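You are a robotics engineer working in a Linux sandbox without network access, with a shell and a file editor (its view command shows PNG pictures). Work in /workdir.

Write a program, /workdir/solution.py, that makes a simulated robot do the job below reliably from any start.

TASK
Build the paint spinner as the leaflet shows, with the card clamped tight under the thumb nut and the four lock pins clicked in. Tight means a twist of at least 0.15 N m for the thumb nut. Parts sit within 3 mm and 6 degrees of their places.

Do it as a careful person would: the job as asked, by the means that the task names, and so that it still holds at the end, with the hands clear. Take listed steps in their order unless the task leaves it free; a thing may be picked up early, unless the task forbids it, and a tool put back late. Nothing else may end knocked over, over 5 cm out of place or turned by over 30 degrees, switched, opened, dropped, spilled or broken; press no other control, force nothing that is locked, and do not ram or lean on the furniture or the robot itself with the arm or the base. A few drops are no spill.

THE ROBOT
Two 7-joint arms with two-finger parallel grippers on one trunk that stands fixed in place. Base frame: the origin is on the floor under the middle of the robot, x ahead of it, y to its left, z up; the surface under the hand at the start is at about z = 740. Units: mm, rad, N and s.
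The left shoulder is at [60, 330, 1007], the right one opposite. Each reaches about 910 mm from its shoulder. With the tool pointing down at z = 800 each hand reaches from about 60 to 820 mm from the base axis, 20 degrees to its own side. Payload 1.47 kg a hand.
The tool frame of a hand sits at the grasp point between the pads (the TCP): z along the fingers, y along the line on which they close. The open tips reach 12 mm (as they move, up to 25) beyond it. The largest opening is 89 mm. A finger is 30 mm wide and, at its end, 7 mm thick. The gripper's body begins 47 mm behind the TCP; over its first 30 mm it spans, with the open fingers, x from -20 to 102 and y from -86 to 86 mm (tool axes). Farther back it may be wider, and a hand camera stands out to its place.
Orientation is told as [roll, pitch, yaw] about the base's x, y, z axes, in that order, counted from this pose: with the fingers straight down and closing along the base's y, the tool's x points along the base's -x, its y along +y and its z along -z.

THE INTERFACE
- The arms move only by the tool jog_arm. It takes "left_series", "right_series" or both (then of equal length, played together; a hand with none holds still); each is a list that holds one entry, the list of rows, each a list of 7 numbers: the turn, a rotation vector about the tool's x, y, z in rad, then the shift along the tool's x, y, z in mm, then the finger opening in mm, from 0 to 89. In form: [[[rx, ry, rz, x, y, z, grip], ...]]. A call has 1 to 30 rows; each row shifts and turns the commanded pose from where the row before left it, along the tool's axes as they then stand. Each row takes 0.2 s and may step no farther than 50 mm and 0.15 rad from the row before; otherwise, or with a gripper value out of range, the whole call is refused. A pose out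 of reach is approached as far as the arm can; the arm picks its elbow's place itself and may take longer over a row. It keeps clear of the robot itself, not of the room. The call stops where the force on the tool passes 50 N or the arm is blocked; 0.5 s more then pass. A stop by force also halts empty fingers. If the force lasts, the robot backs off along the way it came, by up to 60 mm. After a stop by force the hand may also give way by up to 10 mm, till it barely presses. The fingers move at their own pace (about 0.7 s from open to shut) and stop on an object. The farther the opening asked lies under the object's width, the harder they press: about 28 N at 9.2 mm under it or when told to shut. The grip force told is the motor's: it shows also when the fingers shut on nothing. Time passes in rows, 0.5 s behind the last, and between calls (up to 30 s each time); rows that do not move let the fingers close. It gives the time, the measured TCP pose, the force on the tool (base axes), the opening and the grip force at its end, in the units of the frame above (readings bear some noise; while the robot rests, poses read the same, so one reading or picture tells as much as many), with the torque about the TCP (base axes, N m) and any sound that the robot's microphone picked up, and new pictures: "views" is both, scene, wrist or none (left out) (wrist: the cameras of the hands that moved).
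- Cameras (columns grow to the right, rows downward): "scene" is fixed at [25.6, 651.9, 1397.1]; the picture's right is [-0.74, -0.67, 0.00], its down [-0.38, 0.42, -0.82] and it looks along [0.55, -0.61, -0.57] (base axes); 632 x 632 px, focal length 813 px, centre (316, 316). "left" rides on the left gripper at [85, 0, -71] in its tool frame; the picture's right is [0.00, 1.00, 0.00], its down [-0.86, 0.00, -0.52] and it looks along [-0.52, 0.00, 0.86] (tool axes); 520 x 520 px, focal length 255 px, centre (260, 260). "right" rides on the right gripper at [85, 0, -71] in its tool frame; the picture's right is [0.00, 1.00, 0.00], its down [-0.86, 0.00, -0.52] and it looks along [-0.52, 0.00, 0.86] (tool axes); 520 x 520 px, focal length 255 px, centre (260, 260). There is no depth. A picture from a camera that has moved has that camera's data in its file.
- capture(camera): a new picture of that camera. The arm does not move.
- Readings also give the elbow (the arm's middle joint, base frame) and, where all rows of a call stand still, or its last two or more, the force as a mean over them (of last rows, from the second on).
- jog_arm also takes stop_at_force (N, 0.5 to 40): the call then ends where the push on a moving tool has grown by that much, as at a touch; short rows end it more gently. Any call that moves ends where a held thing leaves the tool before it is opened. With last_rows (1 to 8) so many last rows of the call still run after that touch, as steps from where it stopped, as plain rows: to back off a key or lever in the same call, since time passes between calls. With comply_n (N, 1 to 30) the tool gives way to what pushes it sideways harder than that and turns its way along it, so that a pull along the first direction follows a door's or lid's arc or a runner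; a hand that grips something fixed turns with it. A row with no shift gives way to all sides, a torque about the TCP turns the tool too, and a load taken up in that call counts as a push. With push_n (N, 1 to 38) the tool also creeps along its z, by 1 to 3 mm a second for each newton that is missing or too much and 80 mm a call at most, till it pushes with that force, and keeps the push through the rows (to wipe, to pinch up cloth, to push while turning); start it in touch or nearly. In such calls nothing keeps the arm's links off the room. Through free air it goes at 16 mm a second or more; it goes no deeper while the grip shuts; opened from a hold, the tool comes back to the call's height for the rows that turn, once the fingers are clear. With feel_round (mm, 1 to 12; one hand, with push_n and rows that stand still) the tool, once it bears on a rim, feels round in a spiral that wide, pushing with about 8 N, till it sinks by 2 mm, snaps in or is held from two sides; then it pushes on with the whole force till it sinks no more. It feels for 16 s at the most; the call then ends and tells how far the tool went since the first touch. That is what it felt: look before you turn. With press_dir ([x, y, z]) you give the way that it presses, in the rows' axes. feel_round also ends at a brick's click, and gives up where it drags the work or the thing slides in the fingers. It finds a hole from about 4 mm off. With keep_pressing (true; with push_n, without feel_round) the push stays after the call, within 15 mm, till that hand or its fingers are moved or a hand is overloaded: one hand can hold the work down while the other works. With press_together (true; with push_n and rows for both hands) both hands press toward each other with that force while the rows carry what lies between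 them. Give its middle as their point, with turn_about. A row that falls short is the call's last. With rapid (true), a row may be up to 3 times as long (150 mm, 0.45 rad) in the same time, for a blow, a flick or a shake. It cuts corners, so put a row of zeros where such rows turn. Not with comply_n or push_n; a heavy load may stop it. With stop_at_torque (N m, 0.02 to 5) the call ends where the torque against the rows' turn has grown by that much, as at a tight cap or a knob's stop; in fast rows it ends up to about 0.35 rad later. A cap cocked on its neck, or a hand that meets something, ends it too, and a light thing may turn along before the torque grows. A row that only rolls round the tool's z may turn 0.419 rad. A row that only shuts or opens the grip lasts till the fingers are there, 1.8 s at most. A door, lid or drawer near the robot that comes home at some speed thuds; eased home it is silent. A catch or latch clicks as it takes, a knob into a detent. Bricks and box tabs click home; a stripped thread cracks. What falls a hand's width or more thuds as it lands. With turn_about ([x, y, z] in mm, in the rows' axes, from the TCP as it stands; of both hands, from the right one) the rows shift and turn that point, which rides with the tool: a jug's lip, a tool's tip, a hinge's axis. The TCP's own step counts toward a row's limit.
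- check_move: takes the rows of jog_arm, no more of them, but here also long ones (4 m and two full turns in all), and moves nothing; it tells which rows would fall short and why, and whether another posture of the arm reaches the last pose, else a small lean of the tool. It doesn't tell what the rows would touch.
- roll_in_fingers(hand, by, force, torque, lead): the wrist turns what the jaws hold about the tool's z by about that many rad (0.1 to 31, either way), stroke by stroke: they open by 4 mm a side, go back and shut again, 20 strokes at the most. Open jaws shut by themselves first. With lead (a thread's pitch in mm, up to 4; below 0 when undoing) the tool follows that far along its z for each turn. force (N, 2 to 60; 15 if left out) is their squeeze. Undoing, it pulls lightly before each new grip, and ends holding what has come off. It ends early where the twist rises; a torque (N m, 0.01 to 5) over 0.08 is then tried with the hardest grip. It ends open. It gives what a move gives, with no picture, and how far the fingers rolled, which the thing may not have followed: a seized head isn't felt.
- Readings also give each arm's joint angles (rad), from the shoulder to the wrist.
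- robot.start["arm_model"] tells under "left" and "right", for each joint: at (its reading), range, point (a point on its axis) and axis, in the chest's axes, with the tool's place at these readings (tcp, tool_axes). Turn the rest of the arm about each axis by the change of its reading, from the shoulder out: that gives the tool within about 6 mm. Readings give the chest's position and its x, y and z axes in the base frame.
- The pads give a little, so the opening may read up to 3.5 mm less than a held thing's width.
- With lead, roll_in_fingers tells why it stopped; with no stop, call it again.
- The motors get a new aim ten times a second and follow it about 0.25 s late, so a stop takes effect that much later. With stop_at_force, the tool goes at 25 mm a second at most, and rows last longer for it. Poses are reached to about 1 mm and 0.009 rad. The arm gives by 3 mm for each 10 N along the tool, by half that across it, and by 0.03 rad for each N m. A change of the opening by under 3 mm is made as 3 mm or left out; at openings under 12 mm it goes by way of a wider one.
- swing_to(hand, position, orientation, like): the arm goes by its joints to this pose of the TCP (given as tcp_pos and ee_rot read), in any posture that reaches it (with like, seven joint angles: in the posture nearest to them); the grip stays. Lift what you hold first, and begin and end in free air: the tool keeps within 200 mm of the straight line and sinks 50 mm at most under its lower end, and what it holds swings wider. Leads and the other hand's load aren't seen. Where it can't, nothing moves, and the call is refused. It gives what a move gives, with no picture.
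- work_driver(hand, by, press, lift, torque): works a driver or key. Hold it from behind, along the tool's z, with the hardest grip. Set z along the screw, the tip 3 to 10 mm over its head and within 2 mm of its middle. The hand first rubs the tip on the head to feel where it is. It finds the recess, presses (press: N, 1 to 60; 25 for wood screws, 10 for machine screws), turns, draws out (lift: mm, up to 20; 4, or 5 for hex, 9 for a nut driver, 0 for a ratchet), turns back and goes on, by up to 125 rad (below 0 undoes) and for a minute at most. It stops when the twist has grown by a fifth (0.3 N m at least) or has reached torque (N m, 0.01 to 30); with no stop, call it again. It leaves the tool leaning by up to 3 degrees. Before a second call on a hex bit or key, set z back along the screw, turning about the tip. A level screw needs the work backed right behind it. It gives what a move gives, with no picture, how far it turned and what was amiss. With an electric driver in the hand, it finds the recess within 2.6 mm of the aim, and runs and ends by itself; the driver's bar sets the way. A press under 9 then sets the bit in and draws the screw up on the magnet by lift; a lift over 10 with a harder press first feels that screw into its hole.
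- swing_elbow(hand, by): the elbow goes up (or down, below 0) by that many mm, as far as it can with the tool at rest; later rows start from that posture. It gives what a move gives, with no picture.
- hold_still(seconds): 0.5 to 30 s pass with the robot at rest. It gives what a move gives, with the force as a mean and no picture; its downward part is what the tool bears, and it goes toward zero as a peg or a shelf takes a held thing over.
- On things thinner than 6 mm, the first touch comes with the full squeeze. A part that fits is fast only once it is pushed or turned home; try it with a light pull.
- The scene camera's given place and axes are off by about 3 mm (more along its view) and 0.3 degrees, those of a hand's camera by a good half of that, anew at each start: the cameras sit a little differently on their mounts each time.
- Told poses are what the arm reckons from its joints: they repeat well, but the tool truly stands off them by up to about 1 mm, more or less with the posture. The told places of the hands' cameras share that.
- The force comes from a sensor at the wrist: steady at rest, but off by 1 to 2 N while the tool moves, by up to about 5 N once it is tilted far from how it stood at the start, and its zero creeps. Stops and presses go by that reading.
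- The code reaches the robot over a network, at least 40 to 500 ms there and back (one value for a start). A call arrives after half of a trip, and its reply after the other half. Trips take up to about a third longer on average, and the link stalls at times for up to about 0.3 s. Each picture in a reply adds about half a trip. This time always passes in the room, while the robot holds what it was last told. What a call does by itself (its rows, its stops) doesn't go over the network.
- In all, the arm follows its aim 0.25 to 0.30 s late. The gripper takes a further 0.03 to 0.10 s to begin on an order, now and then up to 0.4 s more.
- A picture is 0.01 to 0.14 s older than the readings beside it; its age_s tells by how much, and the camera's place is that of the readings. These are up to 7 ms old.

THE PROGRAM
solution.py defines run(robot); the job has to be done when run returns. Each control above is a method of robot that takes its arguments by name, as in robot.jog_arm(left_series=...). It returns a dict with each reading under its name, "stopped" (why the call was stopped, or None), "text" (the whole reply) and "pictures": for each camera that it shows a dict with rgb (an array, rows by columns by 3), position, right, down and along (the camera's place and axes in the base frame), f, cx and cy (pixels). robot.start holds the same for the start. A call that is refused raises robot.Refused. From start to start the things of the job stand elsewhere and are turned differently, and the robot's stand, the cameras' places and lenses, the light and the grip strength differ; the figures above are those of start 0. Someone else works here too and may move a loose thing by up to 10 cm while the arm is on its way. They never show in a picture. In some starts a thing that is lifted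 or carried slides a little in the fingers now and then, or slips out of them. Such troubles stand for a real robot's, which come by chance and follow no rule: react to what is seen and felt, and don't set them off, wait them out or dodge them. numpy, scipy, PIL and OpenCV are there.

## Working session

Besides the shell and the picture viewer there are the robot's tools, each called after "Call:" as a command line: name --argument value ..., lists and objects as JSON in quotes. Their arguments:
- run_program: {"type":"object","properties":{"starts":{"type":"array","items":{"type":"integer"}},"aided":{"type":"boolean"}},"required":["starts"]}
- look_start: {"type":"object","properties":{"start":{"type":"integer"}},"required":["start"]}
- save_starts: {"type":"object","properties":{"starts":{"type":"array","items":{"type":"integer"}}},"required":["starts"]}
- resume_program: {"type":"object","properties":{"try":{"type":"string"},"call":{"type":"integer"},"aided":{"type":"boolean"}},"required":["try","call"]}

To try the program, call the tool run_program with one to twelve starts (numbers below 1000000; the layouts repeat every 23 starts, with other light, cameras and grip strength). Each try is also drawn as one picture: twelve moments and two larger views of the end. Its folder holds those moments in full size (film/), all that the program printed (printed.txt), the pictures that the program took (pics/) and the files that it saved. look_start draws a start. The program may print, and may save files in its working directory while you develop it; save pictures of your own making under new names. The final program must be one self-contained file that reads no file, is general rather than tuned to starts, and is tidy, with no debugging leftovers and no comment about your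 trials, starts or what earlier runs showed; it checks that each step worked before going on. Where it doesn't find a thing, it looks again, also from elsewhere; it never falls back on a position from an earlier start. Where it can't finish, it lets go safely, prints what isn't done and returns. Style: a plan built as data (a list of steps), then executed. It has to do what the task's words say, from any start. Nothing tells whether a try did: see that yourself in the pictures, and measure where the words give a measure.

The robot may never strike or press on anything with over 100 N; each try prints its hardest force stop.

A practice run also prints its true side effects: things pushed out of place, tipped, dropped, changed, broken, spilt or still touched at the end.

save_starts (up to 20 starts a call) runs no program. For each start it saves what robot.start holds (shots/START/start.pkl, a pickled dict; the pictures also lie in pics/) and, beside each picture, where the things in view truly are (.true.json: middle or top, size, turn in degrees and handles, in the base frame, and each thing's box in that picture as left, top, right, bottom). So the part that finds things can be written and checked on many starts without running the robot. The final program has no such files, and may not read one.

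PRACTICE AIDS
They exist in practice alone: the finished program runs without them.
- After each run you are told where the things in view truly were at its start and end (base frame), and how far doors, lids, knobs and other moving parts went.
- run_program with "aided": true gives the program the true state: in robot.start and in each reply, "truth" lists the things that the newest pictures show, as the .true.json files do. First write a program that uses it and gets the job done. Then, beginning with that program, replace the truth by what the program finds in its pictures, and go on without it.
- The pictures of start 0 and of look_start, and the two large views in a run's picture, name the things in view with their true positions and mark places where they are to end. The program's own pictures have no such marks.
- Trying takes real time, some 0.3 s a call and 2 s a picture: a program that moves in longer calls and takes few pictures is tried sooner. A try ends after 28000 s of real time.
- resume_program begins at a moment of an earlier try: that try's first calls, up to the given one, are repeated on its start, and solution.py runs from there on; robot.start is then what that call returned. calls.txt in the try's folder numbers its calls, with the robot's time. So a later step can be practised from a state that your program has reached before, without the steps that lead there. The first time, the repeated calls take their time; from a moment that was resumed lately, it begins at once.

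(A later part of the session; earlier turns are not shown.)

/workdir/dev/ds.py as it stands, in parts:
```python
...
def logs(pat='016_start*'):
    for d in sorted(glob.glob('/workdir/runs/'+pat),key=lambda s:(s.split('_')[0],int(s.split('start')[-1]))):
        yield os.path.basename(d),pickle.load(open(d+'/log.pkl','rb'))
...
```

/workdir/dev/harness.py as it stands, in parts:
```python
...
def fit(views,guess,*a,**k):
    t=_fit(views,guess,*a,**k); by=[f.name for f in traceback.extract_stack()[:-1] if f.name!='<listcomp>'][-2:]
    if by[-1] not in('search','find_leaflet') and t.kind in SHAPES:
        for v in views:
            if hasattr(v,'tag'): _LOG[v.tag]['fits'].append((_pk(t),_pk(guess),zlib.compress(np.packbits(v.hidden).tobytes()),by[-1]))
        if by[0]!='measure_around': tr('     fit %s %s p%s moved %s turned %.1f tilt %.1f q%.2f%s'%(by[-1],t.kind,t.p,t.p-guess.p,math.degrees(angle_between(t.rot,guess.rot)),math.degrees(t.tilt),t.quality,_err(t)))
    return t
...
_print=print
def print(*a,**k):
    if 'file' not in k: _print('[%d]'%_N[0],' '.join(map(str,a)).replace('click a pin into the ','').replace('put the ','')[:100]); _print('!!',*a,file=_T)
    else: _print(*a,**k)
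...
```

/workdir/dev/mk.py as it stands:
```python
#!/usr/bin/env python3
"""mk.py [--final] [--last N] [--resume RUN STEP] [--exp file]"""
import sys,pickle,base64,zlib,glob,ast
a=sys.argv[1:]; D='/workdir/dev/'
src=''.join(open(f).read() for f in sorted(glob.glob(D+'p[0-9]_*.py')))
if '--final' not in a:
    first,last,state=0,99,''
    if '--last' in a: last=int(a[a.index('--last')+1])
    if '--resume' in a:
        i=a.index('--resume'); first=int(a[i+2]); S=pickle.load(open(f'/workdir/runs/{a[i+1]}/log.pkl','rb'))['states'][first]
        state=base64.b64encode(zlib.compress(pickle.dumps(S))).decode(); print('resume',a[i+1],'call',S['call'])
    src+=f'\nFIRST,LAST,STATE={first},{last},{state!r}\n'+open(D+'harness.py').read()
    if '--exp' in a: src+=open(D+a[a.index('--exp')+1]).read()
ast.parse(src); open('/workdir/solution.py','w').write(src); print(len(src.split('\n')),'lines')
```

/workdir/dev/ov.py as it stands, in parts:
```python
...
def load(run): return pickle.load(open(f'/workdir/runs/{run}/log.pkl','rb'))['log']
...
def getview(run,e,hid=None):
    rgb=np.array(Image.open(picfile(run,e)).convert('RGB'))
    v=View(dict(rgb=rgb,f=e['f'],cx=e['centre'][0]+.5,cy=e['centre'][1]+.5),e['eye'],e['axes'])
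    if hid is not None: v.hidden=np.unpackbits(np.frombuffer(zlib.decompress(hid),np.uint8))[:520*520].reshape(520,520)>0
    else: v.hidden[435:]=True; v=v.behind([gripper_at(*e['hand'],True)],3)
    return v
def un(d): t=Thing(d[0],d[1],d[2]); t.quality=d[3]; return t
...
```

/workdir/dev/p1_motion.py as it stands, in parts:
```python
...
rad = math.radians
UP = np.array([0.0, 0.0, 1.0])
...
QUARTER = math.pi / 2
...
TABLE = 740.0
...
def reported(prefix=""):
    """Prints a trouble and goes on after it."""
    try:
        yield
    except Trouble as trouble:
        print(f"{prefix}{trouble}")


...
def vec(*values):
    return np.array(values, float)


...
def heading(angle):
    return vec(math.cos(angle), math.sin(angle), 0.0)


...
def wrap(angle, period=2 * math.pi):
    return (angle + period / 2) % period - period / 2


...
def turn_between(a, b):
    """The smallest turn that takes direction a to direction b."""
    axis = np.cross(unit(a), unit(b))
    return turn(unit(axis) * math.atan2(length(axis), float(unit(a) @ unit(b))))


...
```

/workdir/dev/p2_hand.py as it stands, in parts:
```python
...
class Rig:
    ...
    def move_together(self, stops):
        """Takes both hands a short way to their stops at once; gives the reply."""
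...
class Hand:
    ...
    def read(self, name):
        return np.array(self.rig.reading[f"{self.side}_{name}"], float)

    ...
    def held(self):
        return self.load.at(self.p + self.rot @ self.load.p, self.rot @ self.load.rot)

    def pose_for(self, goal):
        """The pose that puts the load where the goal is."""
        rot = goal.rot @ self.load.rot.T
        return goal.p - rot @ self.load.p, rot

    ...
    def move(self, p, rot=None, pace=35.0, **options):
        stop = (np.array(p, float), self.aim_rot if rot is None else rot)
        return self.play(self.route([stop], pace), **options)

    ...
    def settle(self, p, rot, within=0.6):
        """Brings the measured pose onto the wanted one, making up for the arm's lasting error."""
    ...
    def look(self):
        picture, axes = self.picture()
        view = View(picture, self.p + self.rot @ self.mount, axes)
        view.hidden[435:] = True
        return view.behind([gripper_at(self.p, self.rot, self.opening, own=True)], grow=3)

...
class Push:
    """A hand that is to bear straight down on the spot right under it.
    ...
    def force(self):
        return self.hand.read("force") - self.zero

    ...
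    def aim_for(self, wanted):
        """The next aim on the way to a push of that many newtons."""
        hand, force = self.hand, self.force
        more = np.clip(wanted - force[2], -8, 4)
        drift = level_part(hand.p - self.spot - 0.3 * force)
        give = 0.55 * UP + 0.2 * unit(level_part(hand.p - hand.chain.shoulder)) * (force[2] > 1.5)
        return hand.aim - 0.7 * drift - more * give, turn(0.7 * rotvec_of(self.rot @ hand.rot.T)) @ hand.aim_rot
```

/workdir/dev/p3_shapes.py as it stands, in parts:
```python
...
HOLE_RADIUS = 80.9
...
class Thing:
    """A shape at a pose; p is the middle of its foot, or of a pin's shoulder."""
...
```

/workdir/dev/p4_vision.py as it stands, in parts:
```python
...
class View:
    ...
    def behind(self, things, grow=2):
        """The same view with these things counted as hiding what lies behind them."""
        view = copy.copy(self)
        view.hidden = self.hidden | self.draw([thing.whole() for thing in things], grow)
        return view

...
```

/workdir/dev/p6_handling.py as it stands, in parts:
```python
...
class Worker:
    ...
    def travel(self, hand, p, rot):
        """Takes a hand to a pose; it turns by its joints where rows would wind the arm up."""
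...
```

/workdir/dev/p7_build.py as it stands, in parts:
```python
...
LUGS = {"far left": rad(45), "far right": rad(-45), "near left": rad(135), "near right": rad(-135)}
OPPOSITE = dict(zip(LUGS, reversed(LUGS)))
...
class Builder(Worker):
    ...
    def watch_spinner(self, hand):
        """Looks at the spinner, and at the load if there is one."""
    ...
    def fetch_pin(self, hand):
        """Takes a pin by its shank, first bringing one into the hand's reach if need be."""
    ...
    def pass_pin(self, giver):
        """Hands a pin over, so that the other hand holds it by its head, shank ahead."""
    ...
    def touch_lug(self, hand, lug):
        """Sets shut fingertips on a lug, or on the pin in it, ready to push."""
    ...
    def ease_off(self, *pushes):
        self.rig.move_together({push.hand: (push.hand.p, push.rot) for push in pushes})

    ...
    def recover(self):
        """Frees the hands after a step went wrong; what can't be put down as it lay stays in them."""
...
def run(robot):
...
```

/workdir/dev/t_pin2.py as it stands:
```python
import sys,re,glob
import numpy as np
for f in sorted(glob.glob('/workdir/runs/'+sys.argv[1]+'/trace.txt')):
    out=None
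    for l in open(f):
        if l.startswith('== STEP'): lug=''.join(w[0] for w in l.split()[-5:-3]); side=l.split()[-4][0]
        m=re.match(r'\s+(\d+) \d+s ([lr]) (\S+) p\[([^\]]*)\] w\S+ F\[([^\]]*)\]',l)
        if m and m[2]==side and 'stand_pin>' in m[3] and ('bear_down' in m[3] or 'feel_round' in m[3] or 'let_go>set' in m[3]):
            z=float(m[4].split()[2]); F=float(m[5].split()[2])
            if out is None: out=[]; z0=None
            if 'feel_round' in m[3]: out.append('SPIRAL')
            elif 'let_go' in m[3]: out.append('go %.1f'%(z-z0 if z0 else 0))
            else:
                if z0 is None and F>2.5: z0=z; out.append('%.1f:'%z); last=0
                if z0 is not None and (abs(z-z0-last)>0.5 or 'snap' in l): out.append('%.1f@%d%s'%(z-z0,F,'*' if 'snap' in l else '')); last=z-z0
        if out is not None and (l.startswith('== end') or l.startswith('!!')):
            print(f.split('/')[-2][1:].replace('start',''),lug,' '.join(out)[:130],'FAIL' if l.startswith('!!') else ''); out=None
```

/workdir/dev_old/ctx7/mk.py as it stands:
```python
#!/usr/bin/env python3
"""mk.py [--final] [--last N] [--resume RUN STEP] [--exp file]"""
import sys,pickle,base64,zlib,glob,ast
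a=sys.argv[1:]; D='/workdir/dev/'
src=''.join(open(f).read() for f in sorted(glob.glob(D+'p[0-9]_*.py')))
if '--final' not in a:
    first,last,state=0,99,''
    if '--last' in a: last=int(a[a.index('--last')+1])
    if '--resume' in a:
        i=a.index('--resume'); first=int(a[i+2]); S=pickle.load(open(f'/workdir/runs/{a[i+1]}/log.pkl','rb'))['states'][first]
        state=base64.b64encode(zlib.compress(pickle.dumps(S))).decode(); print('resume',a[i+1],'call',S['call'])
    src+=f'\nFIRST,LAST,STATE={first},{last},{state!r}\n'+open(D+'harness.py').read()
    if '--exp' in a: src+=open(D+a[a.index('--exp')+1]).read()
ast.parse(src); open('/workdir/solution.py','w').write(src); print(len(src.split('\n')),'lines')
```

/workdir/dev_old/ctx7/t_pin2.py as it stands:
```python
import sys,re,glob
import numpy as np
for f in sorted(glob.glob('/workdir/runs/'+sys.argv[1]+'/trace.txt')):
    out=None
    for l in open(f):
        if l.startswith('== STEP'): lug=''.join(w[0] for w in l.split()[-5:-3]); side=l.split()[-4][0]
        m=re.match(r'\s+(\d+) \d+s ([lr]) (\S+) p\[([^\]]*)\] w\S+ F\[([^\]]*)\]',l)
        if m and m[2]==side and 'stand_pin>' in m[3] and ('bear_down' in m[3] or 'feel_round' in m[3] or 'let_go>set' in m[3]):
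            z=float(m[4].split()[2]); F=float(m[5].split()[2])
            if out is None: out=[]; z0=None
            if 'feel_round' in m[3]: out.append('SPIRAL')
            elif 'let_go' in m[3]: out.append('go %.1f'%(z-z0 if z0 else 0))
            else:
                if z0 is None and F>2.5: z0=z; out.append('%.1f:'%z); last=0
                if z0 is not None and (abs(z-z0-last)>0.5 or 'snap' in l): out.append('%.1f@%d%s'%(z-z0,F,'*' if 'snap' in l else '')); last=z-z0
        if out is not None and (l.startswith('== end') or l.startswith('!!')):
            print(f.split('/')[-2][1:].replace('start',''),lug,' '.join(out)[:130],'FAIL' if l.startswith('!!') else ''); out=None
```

```bash
cd /workdir && cat dev/t_mis.py; python3 dev/t_mis.py '038_*'; python3 - <<'E'
import pickle,numpy as np,math
np.set_printoptions(precision=1,suppress=True)
for r in ('038_start40','038_start42'):
    L=pickle.load(open(f'/workdir/runs/{r}/log.pkl','rb'))
    for st in (9,10,11,12):
        print(r,st,[(t[0],t[1][:2],round(math.degrees(math.atan2(t[2][1,0],t[2][0,0])),1)) for t in L['states'][st]['built'] if t[0] in('tub','collar','base')])
    c=L['states'][10]['call']
    for l in L['log']:
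        if c-5<l['call']<c+330 and l['truth']:
            print(l['call'],[(t['name'][:6],t['centre'],t['yaw']) for t in l['truth'] if t['name'] in('drip tub','splash collar')])
E
```

```text
import sys; sys.path.insert(0,'/workdir/dev')
from ov import *
for name,d in logs(sys.argv[1]):
    if 10 not in d['states']: continue
    c0=d['states'][10]['call']; out=[]
    es=[e for e in d['log'] if e['call']>=c0 and e['truth'] and {'drip tub','splash collar'}<={t['name'] for t in e['truth']}]
    for e in es[:1]+es[-1:]:
        T={t['name']:t for t in e['truth']}; a,b=T['drip tub'],T['splash collar']
        out.append('%s dyaw %.1f'%(np.round(np.subtract(b['centre'],a['centre']),1),math.degrees(wrap(rad(b['yaw']-a['yaw']),QUARTER))))
    B={t[0]:un(t) for t in d['states'][10]['built']}
    if 'collar' in B: print(name,out,'est',np.round(B['collar'].p-B['tub'].p,1),round(math.degrees(wrap(B['collar'].yaw-B['tub'].yaw,QUARTER)),1))
038_start27 ['[ 1.  1. 29.] dyaw 0.0', '[ 1.  0. 29.] dyaw 0.0'] est [-0.   0.7 25. ] 0.3
038_start31 ['[ 0.  0. 29.] dyaw -1.0', '[ 0.  0. 29.] dyaw 0.0'] est [ 0.1  0.1 25. ] -0.4
038_start37 ['[-1.  0. 29.] dyaw 0.0', '[ 0.  0. 29.] dyaw 0.0'] est [ 0.1  0.4 25. ] -0.3
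038_start38 ['[ 1.  1. 29.] dyaw 0.0', '[ 0.  0. 29.] dyaw 0.0'] est [ 0.6 -0.1 25. ] -0.4
038_start40 ['[-1. -2. 29.] dyaw -1.0', '[ 0.  0. 29.] dyaw 0.0'] est [-0.3 -0.6 25. ] 0.0
038_start42 ['[ 1. -1. 29.] dyaw 1.0', '[ 0. -1. 29.] dyaw 0.0'] est [ 0.3 -0.2 25. ] -0.3
038_start45 ['[ 1. -1. 29.] dyaw 0.0', '[ 0.  0. 29.] dyaw 0.0'] est [ 0.3  0.2 25. ] -0.1
038_start40 9 [('base', array([ 504.9, -210.7]), 0.2), ('tub', array([ 505. , -210.7]), 0.3)]
038_start40 10 [('base', array([ 504.6, -211.4]), -0.0), ('tub', array([ 504.7, -211.4]), 0.1), ('collar', array([ 504.3, -212.1]), 90.2)]
038_start40 11 [('base', array([ 505.6, -210.1]), 2.0), ('tub', array([ 505.6, -210.1]), 2.2), ('collar', array([ 505.3, -210.8]), 92.2)]
038_start40 12 [('base', array([ 505.6, -210.5]), 1.0), ('tub', array([ 505.6, -210.5]), 1.2), ('collar', array([ 505.3, -211.2]), 91.2)]
390 [('drip t', [505.0, -210.0, 777.0], 1.0), ('splash', [504.0, -212.0, 806.0], -90.0)]
393 [('drip t', [505.0, -210.0, 777.0], 1.0), ('splash', [504.0, -212.0, 806.0], -90.0)]
400 [('drip t', [505.0, -210.0, 777.0], 1.0), ('splash', [504.0, -212.0, 806.0], -90.0)]
406 [('drip t', [505.0, -210.0, 777.0], 1.0), ('splash', [504.0, -212.0, 806.0], -90.0)]
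411 [('drip t', [505.0, -210.0, 777.0], 1.0), ('splash', [504.0, -212.0, 806.0], -90.0)]
415 [('drip t', [505.0, -210.0, 777.0], 1.0), ('splash', [504.0, -212.0, 806.0], -90.0)]
425 [('drip t', [505.0, -210.0, 777.0], 1.0), ('splash', [504.0, -212.0, 806.0], -90.0)]
434 [('drip t', [505.0, -210.0, 777.0], 1.0), ('splash', [504.0, -212.0, 806.0], -90.0)]
441 [('drip t', [505.0, -210.0, 777.0], 1.0), ('splash', [504.0, -212.0, 806.0], -90.0)]
444 [('drip t', [505.0, -210.0, 777.0], 1.0), ('splash', [504.0, -212.0, 806.0], -90.0)]
447 [('drip t', [505.0, -210.0, 777.0], 1.0), ('splash', [504.0, -212.0, 806.0], -90.0)]
456 [('drip t', [505.0, -210.0, 777.0], 1.0), ('splash', [504.0, -212.0, 806.0], -90.0)]
462 [('drip t', [505.0, -210.0, 777.0], 1.0), ('splash', [504.0, -212.0, 806.0], -90.0)]
468 [('drip t', [505.0, -210.0, 777.0], 1.0), ('splash', [504.0, -212.0, 806.0], -90.0)]
471 [('drip t', [505.0, -211.0, 777.0], 1.0), ('splash', [505.0, -212.0, 806.0], -90.0)]
520 [('drip t', [505.0, -210.0, 777.0], 0.0), ('splash', [505.0, -212.0, 806.0], -90.0)]
526 [('drip t', [505.0, -210.0, 777.0], 0.0), ('splash', [505.0, -212.0, 806.0], -90.0)]
529 [('drip t', [505.0, -210.0, 777.0], 0.0), ('splash', [505.0, -212.0, 806.0], -90.0)]
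577 [('drip t', [505.0, -210.0, 777.0], 1.0), ('splash', [505.0, -211.0, 806.0], -89.0)]
583 [('drip t', [505.0, -210.0, 777.0], 1.0), ('splash', [505.0, -211.0, 806.0], -89.0)]
586 [('drip t', [505.0, -210.0, 777.0], 1.0), ('splash', [505.0, -211.0, 806.0], -89.0)]
632 [('drip t', [505.0, -210.0, 777.0], 2.0), ('splash', [505.0, -211.0, 806.0], -88.0)]
640 [('drip t', [505.0, -210.0, 777.0], 2.0), ('splash', [505.0, -211.0, 806.0], -88.0)]
643 [('drip t', [505.0, -210.0, 777.0], 2.0), ('splash', [505.0, -211.0, 806.0], -88.0)]
662 [('drip t', [505.0, -210.0, 777.0], 2.0), ('splash', [505.0, -211.0, 806.0], -88.0)]
678 [('drip t', [505.0, -210.0, 777.0], 2.0), ('splash', [505.0, -211.0, 806.0], -88.0)]
686 [('drip t', [505.0, -210.0, 777.0], 2.0), ('splash', [505.0, -211.0, 806.0], -88.0)]
690 [('drip t', [505.0, -210.0, 777.0], 2.0), ('splash', [505.0, -211.0, 806.0], -88.0)]
693 [('drip t', [505.0, -210.0, 777.0], 2.0), ('splash', [505.0, -211.0, 806.0], -88.0)]
696 [('drip t', [505.0, -210.0, 777.0], 2.0), ('splash', [505.0, -211.0, 806.0], -88.0)]
704 [('drip t', [505.0, -210.0, 777.0], 2.0), ('splash', [505.0, -211.0, 806.0], -88.0)]
710 [('drip t', [505.0, -210.0, 777.0], 2.0), ('splash', [505.0, -211.0, 806.0], -88.0)]
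716 [('drip t', [505.0, -210.0, 777.0], 2.0), ('splash', [505.0, -211.0, 806.0], -88.0)]
719 [('drip t', [505.0, -210.0, 777.0], 2.0), ('splash', [505.0, -211.0, 806.0], -88.0)]
038_start42 9 [('base', array([548.9, -80.6]), -0.6), ('tub', array([549.3, -81. ]), -0.8)]
038_start42 10 [('base', array([550.5, -80.1]), -0.4), ('tub', array([550.8, -80.5]), -0.6), ('collar', array([551.1, -80.7]), 89.2)]
038_start42 11 [('base', array([549.4, -80. ]), 0.2), ('tub', array([549.7, -80.4]), -0.0), ('collar', array([550. , -80.6]), 89.7)]
038_start42 12 [('base', array([549.6, -79. ]), 1.6), ('tub', array([549.9, -79.4]), 1.4), ('collar', array([550.2, -79.6]), 91.2)]
471 [('drip t', [550.0, -80.0, 777.0], -91.0), ('splash', [551.0, -81.0, 806.0], 0.0)]
474 [('drip t', [550.0, -80.0, 777.0], -91.0), ('splash', [551.0, -81.0, 806.0], 0.0)]
479 [('drip t', [550.0, -80.0, 777.0], -91.0), ('splash', [551.0, -81.0, 806.0], 0.0)]
483 [('drip t', [550.0, -80.0, 777.0], -91.0), ('splash', [551.0, -81.0, 806.0], 0.0)]
486 [('drip t', [550.0, -80.0, 777.0], -91.0), ('splash', [551.0, -81.0, 806.0], 0.0)]
489 [('drip t', [550.0, -80.0, 777.0], -91.0), ('splash', [551.0, -81.0, 806.0], 0.0)]
496 [('drip t', [550.0, -80.0, 777.0], -91.0), ('splash', [551.0, -81.0, 806.0], 0.0)]
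502 [('drip t', [550.0, -80.0, 777.0], -91.0), ('splash', [551.0, -81.0, 806.0], 0.0)]
510 [('drip t', [550.0, -80.0, 777.0], -91.0), ('splash', [551.0, -81.0, 806.0], -1.0)]
513 [('drip t', [550.0, -80.0, 777.0], -91.0), ('splash', [551.0, -81.0, 806.0], -1.0)]
540 [('drip t', [550.0, -80.0, 777.0], -91.0), ('splash', [551.0, -80.0, 806.0], 0.0)]
555 [('drip t', [550.0, -79.0, 777.0], -91.0), ('splash', [551.0, -80.0, 806.0], 0.0)]
560 [('drip t', [550.0, -79.0, 777.0], -91.0), ('splash', [551.0, -80.0, 806.0], 0.0)]
564 [('drip t', [550.0, -79.0, 777.0], -91.0), ('splash', [551.0, -80.0, 806.0], 0.0)]
567 [('drip t', [550.0, -79.0, 777.0], -91.0), ('splash', [551.0, -80.0, 806.0], 0.0)]
570 [('drip t', [550.0, -79.0, 777.0], -91.0), ('splash', [551.0, -80.0, 806.0], 0.0)]
577 [('drip t', [550.0, -79.0, 777.0], -91.0), ('splash', [551.0, -80.0, 806.0], 0.0)]
582 [('drip t', [550.0, -79.0, 777.0], -91.0), ('splash', [551.0, -80.0, 806.0], 0.0)]
589 [('drip t', [550.0, -79.0, 777.0], -91.0), ('splash', [551.0, -80.0, 806.0], 0.0)]
592 [('drip t', [550.0, -79.0, 777.0], -91.0), ('splash', [551.0, -80.0, 806.0], 0.0)]
635 [('drip t', [550.0, -80.0, 777.0], -90.0), ('splash', [551.0, -81.0, 806.0], 1.0)]
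641 [('drip t', [550.0, -80.0, 777.0], -90.0), ('splash', [551.0, -81.0, 806.0], 1.0)]
644 [('drip t', [550.0, -80.0, 777.0], -90.0), ('splash', [551.0, -81.0, 806.0], 1.0)]
663 [('drip t', [550.0, -79.0, 777.0], -89.0), ('splash', [550.0, -80.0, 806.0], 1.0)]
679 [('drip t', [550.0, -79.0, 777.0], -89.0), ('splash', [550.0, -80.0, 806.0], 1.0)]
687 [('drip t', [550.0, -79.0, 777.0], -89.0), ('splash', [550.0, -80.0, 806.0], 1.0)]
691 [('drip t', [550.0, -79.0, 777.0], -89.0), ('splash', [550.0, -80.0, 806.0], 1.0)]
694 [('drip t', [550.0, -79.0, 777.0], -89.0), ('splash', [550.0, -80.0, 806.0], 1.0)]
697 [('drip t', [550.0, -79.0, 777.0], -89.0), ('splash', [550.0, -80.0, 806.0], 1.0)]
707 [('drip t', [550.0, -79.0, 777.0], -89.0), ('splash', [550.0, -80.0, 806.0], 1.0)]
713 [('drip t', [550.0, -79.0, 777.0], -89.0), ('splash', [550.0, -80.0, 806.0], 1.0)]
722 [('drip t', [550.0, -79.0, 777.0], -89.0), ('splash', [550.0, -80.0, 806.0], 1.0)]
725 [('drip t', [550.0, -79.0, 777.0], -89.0), ('splash', [550.0, -80.0, 806.0], 1.0)]
743 [('drip t', [550.0, -79.0, 777.0], -89.0), ('splash', [550.0, -80.0, 806.0], 1.0)]
757 [('drip t', [550.0, -79.0, 777.0], -89.0), ('splash', [550.0, -80.0, 806.0], 1.0)]
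763 [('drip t', [550.0, -79.0, 777.0], -89.0), ('splash', [550.0, -80.0, 806.0], 1.0)]
767 [('drip t', [550.0, -79.0, 777.0], -89.0), ('splash', [550.0, -80.0, 806.0], 1.0)]
775 [('drip t', [550.0, -79.0, 777.0], -89.0), ('splash', [550.0, -80.0, 806.0], 1.0)]
779 [('drip t', [550.0, -79.0, 777.0], -89.0), ('splash', [550.0, -80.0, 806.0], 1.0)]
783 [('drip t', [550.0, -79.0, 777.0], -89.0), ('splash', [550.0, -80.0, 806.0], 1.0)]
786 [('drip t', [550.0, -79.0, 777.0], -89.0), ('splash', [550.0, -80.0, 806.0], 1.0)]
789 [('drip t', [550.0, -79.0, 777.0], -89.0), ('splash', [550.0, -80.0, 806.0], 1.0)]
800 [('drip t', [550.0, -79.0, 777.0], -89.0), ('splash', [550.0, -80.0, 806.0], 1.0)]
```

```bash
cd /workdir/dev && cat > x_probe.py <<'E'

def experiment(b):
    lug='far left'; hand=b.hands[0]
    b.recover()
    for _ in range(3):
        with reported():
            b.pass_pin(b.fetch_pin(hand.other)); break
        b.recover()
    def pose():
        hole, rot = b.hole(lug)
        axes = rot @ hand.load.rot
        return hand.pose_for(Thing("pin", hole, turn_between(axes[:, 0], -UP) @ axes))
    p, rot = pose()
    b.travel(hand, p + 55 * UP, rot)
    brace = b.touch_lug(hand.other, OPPOSITE[lug])
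    b.watch_spinner(hand)
    hand.move(pose()[0] + 20 * UP, pace=12.0)
    b.watch_spinner(hand)
    p, rot = pose()
    _print('hole',b.hole(lug)[0],'p',p)
    for dx,dy in [(0,0),(-1,0),(-2,0),(0,-1),(0,-2),(-1,-1),(1,-1),(2,-1),(-1,1),(-2,2),(-1,2),(1,0),(2,0),(3,0),(0,1),(1,1),(2,1),(0,2),(1,2),(2,2),(0,3),(0,0)]:
        hand.settle(p+vec(dx,dy,12),rot,within=0.4)
        push=Push(hand); zs=[]
        for _ in range(12):
            now=push.force[2]
            if now>6.5 or hand.p[2]<p[2]+6: break
            b.rig.move_together({hand:push.aim_for(now+2.5),brace.hand:brace.aim_for(0.5*now+2.5)})
            zs.append('%.1f@%.0f'%(hand.p[2]-p[2],push.force[2]))
        _print((dx,dy),np.round((hand.p-p)[:2],1),np.round(push.force[:2],1),' '.join(zs[-5:]))
        b.ease_off(push,brace)
        hand.move(vec(*hand.p[:2],p[2]+13),pace=2.0)
        if (dx,dy) in ((0,0),(-1,1),(0,1)):
            hand.move(p+20*UP); hand.look(); _print([(t['name'][:6],t['centre'],t['yaw']) for t in b.rig.reading['truth'] if t['name'] in('drip tub','splash collar') or t['centre'][2]>800 and t['name']=='lock pin'],hand.held().p)
E
python3 mk.py --resume 038_start40 10 --last 9 --exp x_probe.py
```

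```text
resume 038_start40 call 390
2196 lines
```

Call:
resume_program --try "038_start40" --call 390 --aided true

```text
start 40: the program ran to its end; ended at 1178 s after 370 calls; force stops 0; side effects: spinner pin is still touched; picture: runs/039_start40/film.png
truly, at the start (base frame, mm): spinner base middle [716.0, 47.0, 768.0], turned -19.0 degrees; drip tub middle [730.0, 346.0, 755.0], turned -2.0 degrees; thrust bearing middle [609.0, 458.0, 745.0], turned 162.0 degrees; spinner platter middle [565.0, 337.0, 757.0], turned 81.0 degrees; spin card middle [551.0, -66.0, 759.0], turned -101.0 degrees; splash collar middle [834.0, -149.0, 759.0], turned -156.0 degrees; thumb nut middle [670.0, -190.0, 747.0], turned -177.0 degrees; lock pin middle [658.0, 162.0, 747.0], turned -175.0 degrees; lock pin middle [594.0, -229.0, 747.0], turned -23.0 degrees; lock pin middle [653.0, 241.0, 747.0], turned 94.0 degrees; lock pin middle [575.0, 207.0, 747.0], turned 42.0 degrees; platter rest middle [555.0, 275.0, 749.0], turned -90.0 degrees; pin holder middle [555.0, 100.0, 748.0], turned -90.0 degrees; card rest middle [551.0, -66.0, 749.0], turned -101.0 degrees
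truly, at the end (base frame, mm): spinner base middle [505.0, -210.0, 768.0], turned -90.0 degrees; drip tub middle [505.0, -210.0, 777.0], turned 1.0 degrees; spinner platter middle [505.0, -210.0, 801.0], turned 10.0 degrees; spin card middle [505.0, -209.0, 802.0], turned -162.0 degrees; splash collar middle [505.0, -211.0, 806.0], turned -89.0 degrees; thumb nut middle [505.0, -210.0, 810.0], turned 126.0 degrees; lock pin middle [563.0, -153.0, 819.0], turned -60.0 degrees; lock pin middle [715.0, -338.0, 751.0], turned 170.0 degrees; lock pin middle [653.0, 241.0, 747.0], turned 94.0 degrees; lock pin middle [575.0, 207.0, 747.0], turned 42.0 degrees; card rest middle [551.0, -67.0, 749.0], turned -100.0 degrees; pin holder middle [555.0, 100.0, 748.0], turned -90.0 degrees; platter rest middle [555.0, 275.0, 749.0], turned -90.0 degrees
[390] The paint spinner is built.
[403] the right hand was stopped: stopped in row 4 (right hand): the held thing left the tool; the command
hole [ 561.92 -153.24  796.5 ] p [ 567.84 -147.86  824.21]
(0, 0) [-0.   0.4] [0.8 1.1] 9.4@3 9.3@3 9.0@4 8.9@6 8.7@7
[('drip t', [505.0, -211.0, 777.0], 1.0), ('splash', [505.0, -212.0, 806.0], -89.0), ('lock p', [561.0, -154.0, 818.0], -62.0)] [ 561.27 -152.96  817.35]
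(-1, 0) [-0.8 -0.1] [1.  0.4] 9.0@3 8.9@4 8.8@6 8.7@6 8.6@8
(-2, 0) [-1.2 -0. ] [-0.1  1. ] 9.3@2 9.0@4 8.8@4 8.6@6 8.4@8
(0, -1) [ 0.2 -1.2] [-2.5  1.9] 10.1@3 8.7@2 8.7@4 8.5@6 8.3@7
(0, -2) [-0.3 -1.4] [-0.2  0.6] 8.7@3 8.7@4 8.6@5 8.5@6 8.3@8
(-1, -1) [-1.3 -0.9] [-0.1 -0.3] 9.1@1 8.9@2 8.7@4 8.6@5 8.4@7
(1, -1) [ 0.4 -0.6] [ 0.7 -0.6] 10.0@4 10.0@4 10.0@5 10.0@6 10.0@7
(2, -1) [ 0.8 -1.2] [-1.9 -0.3] 9.9@4 9.9@4 8.2@4 8.1@6 8.1@7
(-1, 1) [-1.  1.] [-0.2  0.1] 10.3@-0 9.9@2 9.9@3 9.9@5 9.8@7
[('drip t', [505.0, -211.0, 778.0], 0.0), ('splash', [504.0, -212.0, 807.0], -90.0), ('lock p', [563.0, -153.0, 820.0], -61.0)] [ 562.63 -152.46  819.4 ]
(-2, 2) [-2.8  1.9] [-0.8 -1.6] 9.5@3 9.5@4 9.6@5 9.6@6 9.5@7
(-1, 2) [-1.   1.9] [ 0.1 -0.5] 9.3@3 9.2@3 9.2@5 9.2@6 9.2@7
(1, 0) [ 0.7 -0.3] [-0.5  0.5] 9.4@1 9.4@2 9.4@3 9.3@6 9.3@7
(2, 0) [1.6 0.7] [0.6 1. ] 9.5@2 9.5@3 9.4@6 9.4@6 9.4@8
(3, 0) [2.8 0.4] [-0.7 -0.1] 9.7@2 9.6@3 9.5@4 9.5@6 9.5@7
(0, 1) [0.2 0.9] [ 0.1 -0.6] 9.0@3 9.0@4 9.0@5 9.0@6 8.9@7
[('drip t', [505.0, -210.0, 777.0], 1.0), ('splash', [505.0, -211.0, 806.0], -89.0), ('lock p', [563.0, -153.0, 819.0], -60.0)] [ 561.73 -152.41  817.63]
(1, 1) [1.3 1.2] [0.9 0.7] 9.8@0 9.2@2 9.2@4 9.2@5 9.1@7
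(2, 1) [1.9 1.5] [ 0.7 -0.6] 9.2@4 9.2@4 9.2@5 9.2@6 9.2@7
(0, 2) [0.3 1.6] [ 0.2 -1.9] 9.1@0 8.9@2 8.7@5 8.8@6 8.8@7
(1, 2) [1.  2.4] [-0.2  0.2] 8.9@2 8.9@3 8.9@4 8.9@5 8.9@7
(2, 2) [1.7 2.9] [0.8 0.3] 9.1@2 9.0@4 9.0@4 9.1@6 9.0@7
(0, 3) [-0.1  3.2] [ 0.5 -1.7] 9.0@4 9.0@4 9.0@6 9.0@6 9.0@7
(0, 0) [-0.1 -0. ] [ 1.7 -0.5] 8.5@2 8.5@3 8.5@4 8.6@6 8.6@7
[('drip t', [505.0, -210.0, 777.0], 1.0), ('splash', [505.0, -211.0, 806.0], -89.0), ('lock p', [563.0, -153.0, 819.0], -60.0)] [ 561.48 -153.97  816.69]
calls 760 time 1177.5
```

```bash
cd /workdir && python3 dev/t_pin2.py '03[0-6]_*' | awk '{n++; s=$0; if (s ~ /SPIRAL|FAIL/) print; else { split(s,a," "); hump=0; for(i=4;i<=NF;i++){ if (match($i,/^-[0-9.]+@[0-9]+/)) { split($i,b,"@"); if (-b[1]>=2.0) { hump=b[2]+0; break } } } if (hump>10||hump==0) print } } END {print n}' | cut -c1-140; python3 - <<'E'
import json,glob
f=sorted(glob.glob('/workdir/shots/0/pics/*.true.json'))[0]
for t in json.load(open(f)) if isinstance(json.load(open(f)),list) else json.load(open(f))['things']:
    print({k:t[k] for k in t if k not in('box',)})
E
```

```text
31_1 fl 833.3: -0.7@10 -2.7@15 go -3.6 
31_11 fl 833.7: -1.4@10 -2.4@12 -3.6@13 go -5.2 
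31_11 fr 832.8: -1.1@7 -1.8@9 -3.1@11 -3.9@15 go -4.3 
31_6 fl 834.2: -0.6@10 0.3@0 -0.4@0 -1.0@10 -3.8@12 -4.7@17 go -4.6 
31_6 fr 833.1: -0.7@13 -3.6@13 -4.2@16 go -4.1 
31_7 fl 834.7: -1.5@9 -3.6@11 go -5.3 
31_8 fl 830.1: go 0.1 FAIL
31_8 fl 831.8: go -0.2 FAIL
31_8 fl 831.8: 2.7@0 1.9@0 0.6@0 -0.2@2 go -0.3 
32_8 fl 831.0: SPIRAL -1.5@6 -2.3@15 -3.1@17 -8.0@16* go -10.4 
32_8 fr 833.3: -0.7@10 -3.2@17 -4.5@17 -5.4@22 go -6.6 
33_1 fl 834.0: -0.7@16 -2.4@18 -3.1@24 -5.7@24 -7.2@25 go -8.7 
33_14 fl 830.4: -1.2@9 -2.3@13 -6.3@13* go -6.4 
33_15 fl 831.8: -0.6@12 -2.4@11 -3.2@20 -4.2@22 -5.5@24 go -5.5 
33_7 fl 834.8: -0.9@4 -3.1@12 -3.7@15 -4.4@20 -5.2@22 -7.4@24 -9.1@25 go -10.9 
35_16 fl 832.9: -0.7@9 -2.4@13 -3.2@18 -3.8@20 -5.0@23 go -7.3 
35_18 fr 834.2: -4.0@11 -4.6@17 -9.3@17* go -11.7 
35_7 fl 835.1: -0.6@14 -3.2@21 -6.9@22 -8.3@23 -9.3@24 go -10.0 
36_21 fl 832.5: -2.1@11 -3.1@17 -4.4@22 -7.8@18* go -9.1 
36_3 fl 832.8: -3.1@14 -4.4@19 -9.4@21* go -10.6 
36_8 fl 831.5: -2.1@24 go -3.4 FAIL
36_8 fl 837.4: -0.7@15 -1.4@30 SPIRAL -2.7@20 -3.3@31 SPIRAL -3.9@23 SPIRAL SPIRAL -4.7@35 SPIRAL -5.5@25 -6.9@26 -9.6@25 -11.2@27 -14.0@2 F
36_8 fl 832.3: SPIRAL SPIRAL -0.9@8 -2.3@12 -3.0@21 -7.8@20* go -9.6 
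99
{'name': 'spinner base', 'centre': [703.0, -13.0, 768.0], 'size': [120.0, 120.0, 56.0], 'yaw': -8.0, 'tilt': 0, 'foot_top_z': [740.0, 796.0]}
{'name': 'drip tub', 'centre': [736.0, 238.0, 755.0], 'size': [137.0, 137.0, 30.0], 'yaw': -9.0, 'tilt': 0, 'foot_top_z': [740.0, 770.0]}
{'name': 'thrust bearing', 'centre': [594.0, -88.0, 745.0], 'size': [24.0, 24.0, 10.0], 'yaw': -36.0, 'tilt': 0, 'foot_top_z': [740.0, 750.0]}
{'name': 'spinner platter', 'centre': [525.0, 309.0, 757.0], 'size': [100.0, 100.0, 34.0], 'yaw': 142.0, 'tilt': 0, 'foot_top_z': [740.0, 774.0]}
{'name': 'spin card', 'centre': [536.0, -204.0, 759.0], 'size': [103.0, 103.0, 2.0], 'yaw': -71.0, 'tilt': 0, 'foot_top_z': [758.0, 759.0]}
{'name': 'splash collar', 'centre': [743.0, -207.0, 759.0], 'size': [137.0, 137.0, 39.0], 'yaw': -75.0, 'tilt': 0, 'foot_top_z': [740.0, 779.0]}
{'name': 'thumb nut', 'centre': [425.0, -183.0, 747.0], 'size': [32.0, 32.0, 15.0], 'yaw': -18.0, 'tilt': 0, 'foot_top_z': [740.0, 755.0]}
{'name': 'lock pin', 'centre': [597.0, -41.0, 747.0], 'size': [14.0, 14.0, 22.0], 'yaw': 59.0, 'tilt': 90, 'foot_top_z': [740.0, 754.0]}
{'name': 'lock pin', 'centre': [804.0, 14.0, 747.0], 'size': [14.0, 14.0, 22.0], 'yaw': -4.0, 'tilt': 90, 'foot_top_z': [740.0, 754.0]}
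{'name': 'lock pin', 'centre': [611.0, -310.0, 747.0], 'size': [14.0, 14.0, 22.0], 'yaw': 108.0, 'tilt': 90, 'foot_top_z': [740.0, 754.0]}
{'name': 'lock pin', 'centre': [499.0, 202.0, 747.0], 'size': [14.0, 14.0, 22.0], 'yaw': -105.0, 'tilt': 90, 'foot_top_z': [740.0, 754.0]}
{'name': 'platter rest', 'centre': [505.0, 125.0, 749.0], 'size': [70.0, 70.0, 18.0], 'yaw': -90.0, 'tilt': 0, 'foot_top_z': [740.0, 758.0]}
{'name': 'card rest', 'centre': [536.0, -204.0, 749.0], 'size': [48.0, 60.0, 18.0], 'yaw': -71.0, 'tilt': 0, 'foot_top_z': [740.0, 758.0]}
{'name': 'pin holder', 'centre': [505.0, -50.0, 748.0], 'size': [145.0, 40.0, 16.0], 'yaw': -90.0, 'tilt': 0, 'foot_top_z': [740.0, 756.0]}
```

```bash
cd /workdir && cat dev/ov.py && cat > dev/t_mis2.py <<'E'
import sys,re; sys.path.insert(0,'/workdir/dev')
from ov import *
import subprocess
for name,d in logs(sys.argv[1]):
    if 10 not in d['states']: continue
    hump={}
    for l in subprocess.run(['python3','/workdir/dev/t_pin2.py',name],capture_output=True,text=True).stdout.split('\n'):
        w=l.split()
        if len(w)>2 and w[1] not in hump:
            h=next((x.split('@')[1] for x in w[3:] if re.match(r'-[\d.]+@',x) and float(x.split('@')[0])<=-2),'?')
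            hump[w[1]]=('S'*l.count('SPIRAL'))+h
    for st,lug in ((10,'far left'),(11,'far right')):
        if st not in d['states']: continue
        c0=d['states'][st]['call']; side=lug.split()[1]
        B={t[0]:un(t) for t in d['states'][st]['built']}
        out=[]
        es=[(i,e) for i,e in enumerate(d['log']) if e['call']>=c0 and e['by'][-1]=='watch_spinner'][:3]
        for i,e in es:
            f=[x for x in e['fits'] if x[0][0]=='collar']
            if not f: continue
            col=un(f[0][0]); v=getview(name,i,f[0])
            tub=Thing('tub',vec(*col.p[:2],TABLE+22),col.rot)
            t=fit([v.behind([col],grow=1)],tub,(2,2,0,0,0,0.03),(4,3,2,2))
            a=LUGS[lug]+wrap(col.yaw,QUARTER); a2=a+wrap(t.yaw-col.yaw,QUARTER)
            m=(t.p+HOLE_RADIUS*heading(a2)-col.p-HOLE_RADIUS*heading(a))
            out.append('%s r%+.1f t%+.1f q%.2f'%(e['side'][0],m@heading(a),m@heading(a+QUARTER),t.quality))
        k=''.join(w[0] for w in lug.split())
        print(name,k,hump.get(k),' | '.join(out))
E
python3 dev/t_mis2.py '03[5-8]_*'
```

```text
#!/usr/bin/env python3
"""ov.py RUN cols size look[:fit|:full] ...  -> tmp/a.png"""
import sys,zlib,glob; sys.path.insert(0,'/workdir/dev')
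from ds import *
from mont import mont
from PIL import Image
ns=src('p1_motion','p3_shapes','p4_vision'); globals().update(ns)
def load(run): return pickle.load(open(f'/workdir/runs/{run}/log.pkl','rb'))['log']
def picfile(run,e):
    fs=sorted(glob.glob(f'/workdir/runs/{run}/pics/*_{e["side"]}.png'),key=lambda f:int(f.split('/')[-1].split('_')[0]))
    L=[l for l in load(run) if l['side']==e['side']]
    k=[l['call'] for l in L].index(e['call'])
    return fs[len(fs)-len(L)+k]
def getview(run,e,hid=None):
    rgb=np.array(Image.open(picfile(run,e)).convert('RGB'))
    v=View(dict(rgb=rgb,f=e['f'],cx=e['centre'][0]+.5,cy=e['centre'][1]+.5),e['eye'],e['axes'])
    if hid is not None: v.hidden=np.unpackbits(np.frombuffer(zlib.decompress(hid),np.uint8))[:520*520].reshape(520,520)>0
    else: v.hidden[435:]=True; v=v.behind([gripper_at(*e['hand'],True)],3)
    return v
def un(d): t=Thing(d[0],d[1],d[2]); t.quality=d[3]; return t
if __name__=='__main__':
    run=sys.argv[1]; cols,size=int(sys.argv[2]),int(sys.argv[3]); ims=[];lab=[]
    for a in sys.argv[4:]:
        if '/' in a: run,a=a.split('/')
        L=load(run); k,_,f=a.partition(':'); e=L[int(k)]
        if f=='full' or not e['fits']:
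            ims.append(cv2.resize(getview(run,e).rgb.astype(np.uint8),(size,size),interpolation=cv2.INTER_AREA)); lab.append(a); continue
        for t,g,hid,by in ([e['fits'][int(f)]] if f else e['fits']):
            ims.append(overlay(ns,getview(run,e,hid),[un(t)],size,pad=25)); lab.append(f'{k} {by} {t[0]} {t[3]:.2f}')
    mont(ims,'/workdir/tmp/a.png',cols,labels=lab)Traceback (most recent call last):
  File "/workdir/dev/t_mis2.py", line 21, in <module>
    col=un(f[0][0]); v=getview(name,i,f[0])
                       ~~~~~~~^^^^^^^^^^^^^
  File "/workdir/dev/ov.py", line 15, in getview
    rgb=np.array(Image.open(picfile(run,e)).convert('RGB'))
                            ~~~~~~~^^^^^^^
  File "/workdir/dev/ov.py", line 10, in picfile
    fs=sorted(glob.glob(f'/workdir/runs/{run}/pics/*_{e["side"]}.png'),key=lambda f:int(f.split('/')[-1].split('_')[0]))
                                                      ~^^^^^^^^
TypeError: 'int' object is not subscriptable
```

```bash
cd /workdir && sed -i 's/v=getview(name,i,f\[0\])/v=getview(name,e,f[0][2])/' dev/t_mis2.py && python3 - <<'E'
s=open('/workdir/dev/t_mis2.py').read()
s=s.replace("import subprocess","import subprocess\nLUGS={'far left':rad(45),'far right':rad(-45)}")
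open('/workdir/dev/t_mis2.py','w').write(s)
E
time python3 dev/t_mis2.py '03[5-8]_*'
```

```text
035_start7 fl 21 r r+1.5 t-0.3 q0.45 | l r+1.0 t-1.1 q0.48 | l r+0.9 t-0.7 q0.46
035_start7 fr 9 l r-0.0 t-0.7 q0.54 | r r-0.3 t+1.0 q0.41 | r r-0.3 t+1.0 q0.40
035_start12 fl 6 r r-0.7 t+0.2 q0.52 | l r-0.3 t-0.6 q0.43 | l r-0.6 t-0.6 q0.45
035_start12 fr 9 l r-0.8 t-1.6 q0.60 | r r-0.6 t-0.8 q0.49 | r r-0.6 t-1.3 q0.43
035_start16 fl 13 r r-0.1 t+1.7 q0.53 | l r-0.3 t+0.4 q0.46 | l r-0.3 t+0.9 q0.44
035_start16 fr 9 l r-0.8 t-0.7 q0.55 | r r-1.0 t+0.5 q0.32 | r r-1.1 t+0.3 q0.37
035_start18 fl 7 r r-0.0 t+0.5 q0.49 | l r-0.7 t-0.3 q0.37 | l r-0.9 t-0.1 q0.40
035_start18 fr 11 l r-0.9 t-2.5 q0.60 | r r-1.2 t-0.6 q0.36 | r r-1.3 t-0.9 q0.38
035_start20 fl 6 r r-0.1 t+1.0 q0.52 | l r+0.4 t-1.4 q0.50 | l r+0.4 t-1.5 q0.44
035_start20 fr 8 l r-0.6 t-1.0 q0.59 | r r-0.2 t+0.7 q0.41 | r r-0.4 t+0.4 q0.35
036_start3 fl 14 r r-0.4 t+1.7 q0.61 | l r-0.8 t+0.1 q0.43 | l r-1.0 t+1.2 q0.48
036_start3 fr 7 l r-0.3 t-0.8 q0.52 | r r-0.6 t+0.6 q0.43 | r r-0.5 t+0.2 q0.43
036_start8 fl 24 r r-0.5 t+3.2 q0.53 | l r-0.5 t+2.4 q0.41 | l r-0.7 t+2.2 q0.43
036_start8 fr 6 l r-0.7 t-1.6 q0.57 | r r-0.2 t+0.4 q0.42 | r r-0.3 t+0.3 q0.39
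036_start17 fl None 
036_start21 fl 11 r r-1.1 t+0.4 q0.59 | l r-0.7 t-1.1 q0.51 | l r-0.7 t-1.2 q0.50
036_start21 fr 8 l r-0.1 t-1.6 q0.59 | r r-0.1 t-0.4 q0.50 | r r-0.1 t-0.9 q0.47
038_start27 fl 5 r r-1.0 t+1.1 q0.60 | l r-0.9 t-0.7 q0.47 | l r-0.8 t-0.2 q0.45
038_start27 fr 10 l r-0.7 t-1.9 q0.64 | r r-0.4 t-0.3 q0.60 | r r-0.5 t-0.5 q0.50
038_start31 fl 7 r r-0.4 t+2.4 q0.62 | l r-0.4 t-0.6 q0.46 | l r-0.3 t-0.7 q0.47
038_start31 fr 5 l r-0.4 t-1.4 q0.59 | r r-0.5 t+0.4 q0.45 | r r-0.5 t-0.3 q0.43
038_start37 fl 6 r r-0.1 t+1.2 q0.57 | l r+0.0 t-0.7 q0.50 | l r+0.1 t-0.8 q0.45
038_start37 fr 11 l r-0.7 t-1.7 q0.58 | r r-0.1 t+0.4 q0.50 | r r-0.1 t+0.0 q0.44
038_start38 fl 9 r r-1.0 t+1.1 q0.59 | l r-1.1 t-0.1 q0.40 | l r-1.4 t-0.5 q0.37
038_start38 fr 13 l r-0.3 t-2.2 q0.59 | r r-0.4 t-0.7 q0.39 | r r-0.6 t-1.1 q0.45
038_start40 fl SSSSS? r r+1.2 t+1.5 q0.46 | l r+1.1 t+0.8 q0.50 | l r+1.0 t+0.6 q0.45
038_start40 fr 7 l r-0.4 t-0.1 q0.62 | r r-0.5 t+1.1 q0.41 | r r-0.4 t+0.9 q0.38
038_start42 fl S10 r r-0.8 t+2.2 q0.62 | l r-0.9 t+0.2 q0.42 | l r-0.9 t+0.3 q0.38
038_start42 fr SSSSS? l r-0.7 t-0.4 q0.74 | r r-1.6 t+0.1 q0.46 | r r-1.7 t-0.3 q0.35
038_start45 fl 9 r r-0.1 t+1.7 q0.57 | l r-0.4 t+0.1 q0.46 | l r-0.5 t+0.7 q0.44
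038_start45 fr 6 l r-0.9 t-1.4 q0.57 | r r-1.0 t+0.5 q0.38 | r r-1.0 t+0.2 q0.39
real	0m6.256s
user	0m6.927s
sys	0m0.367s
```

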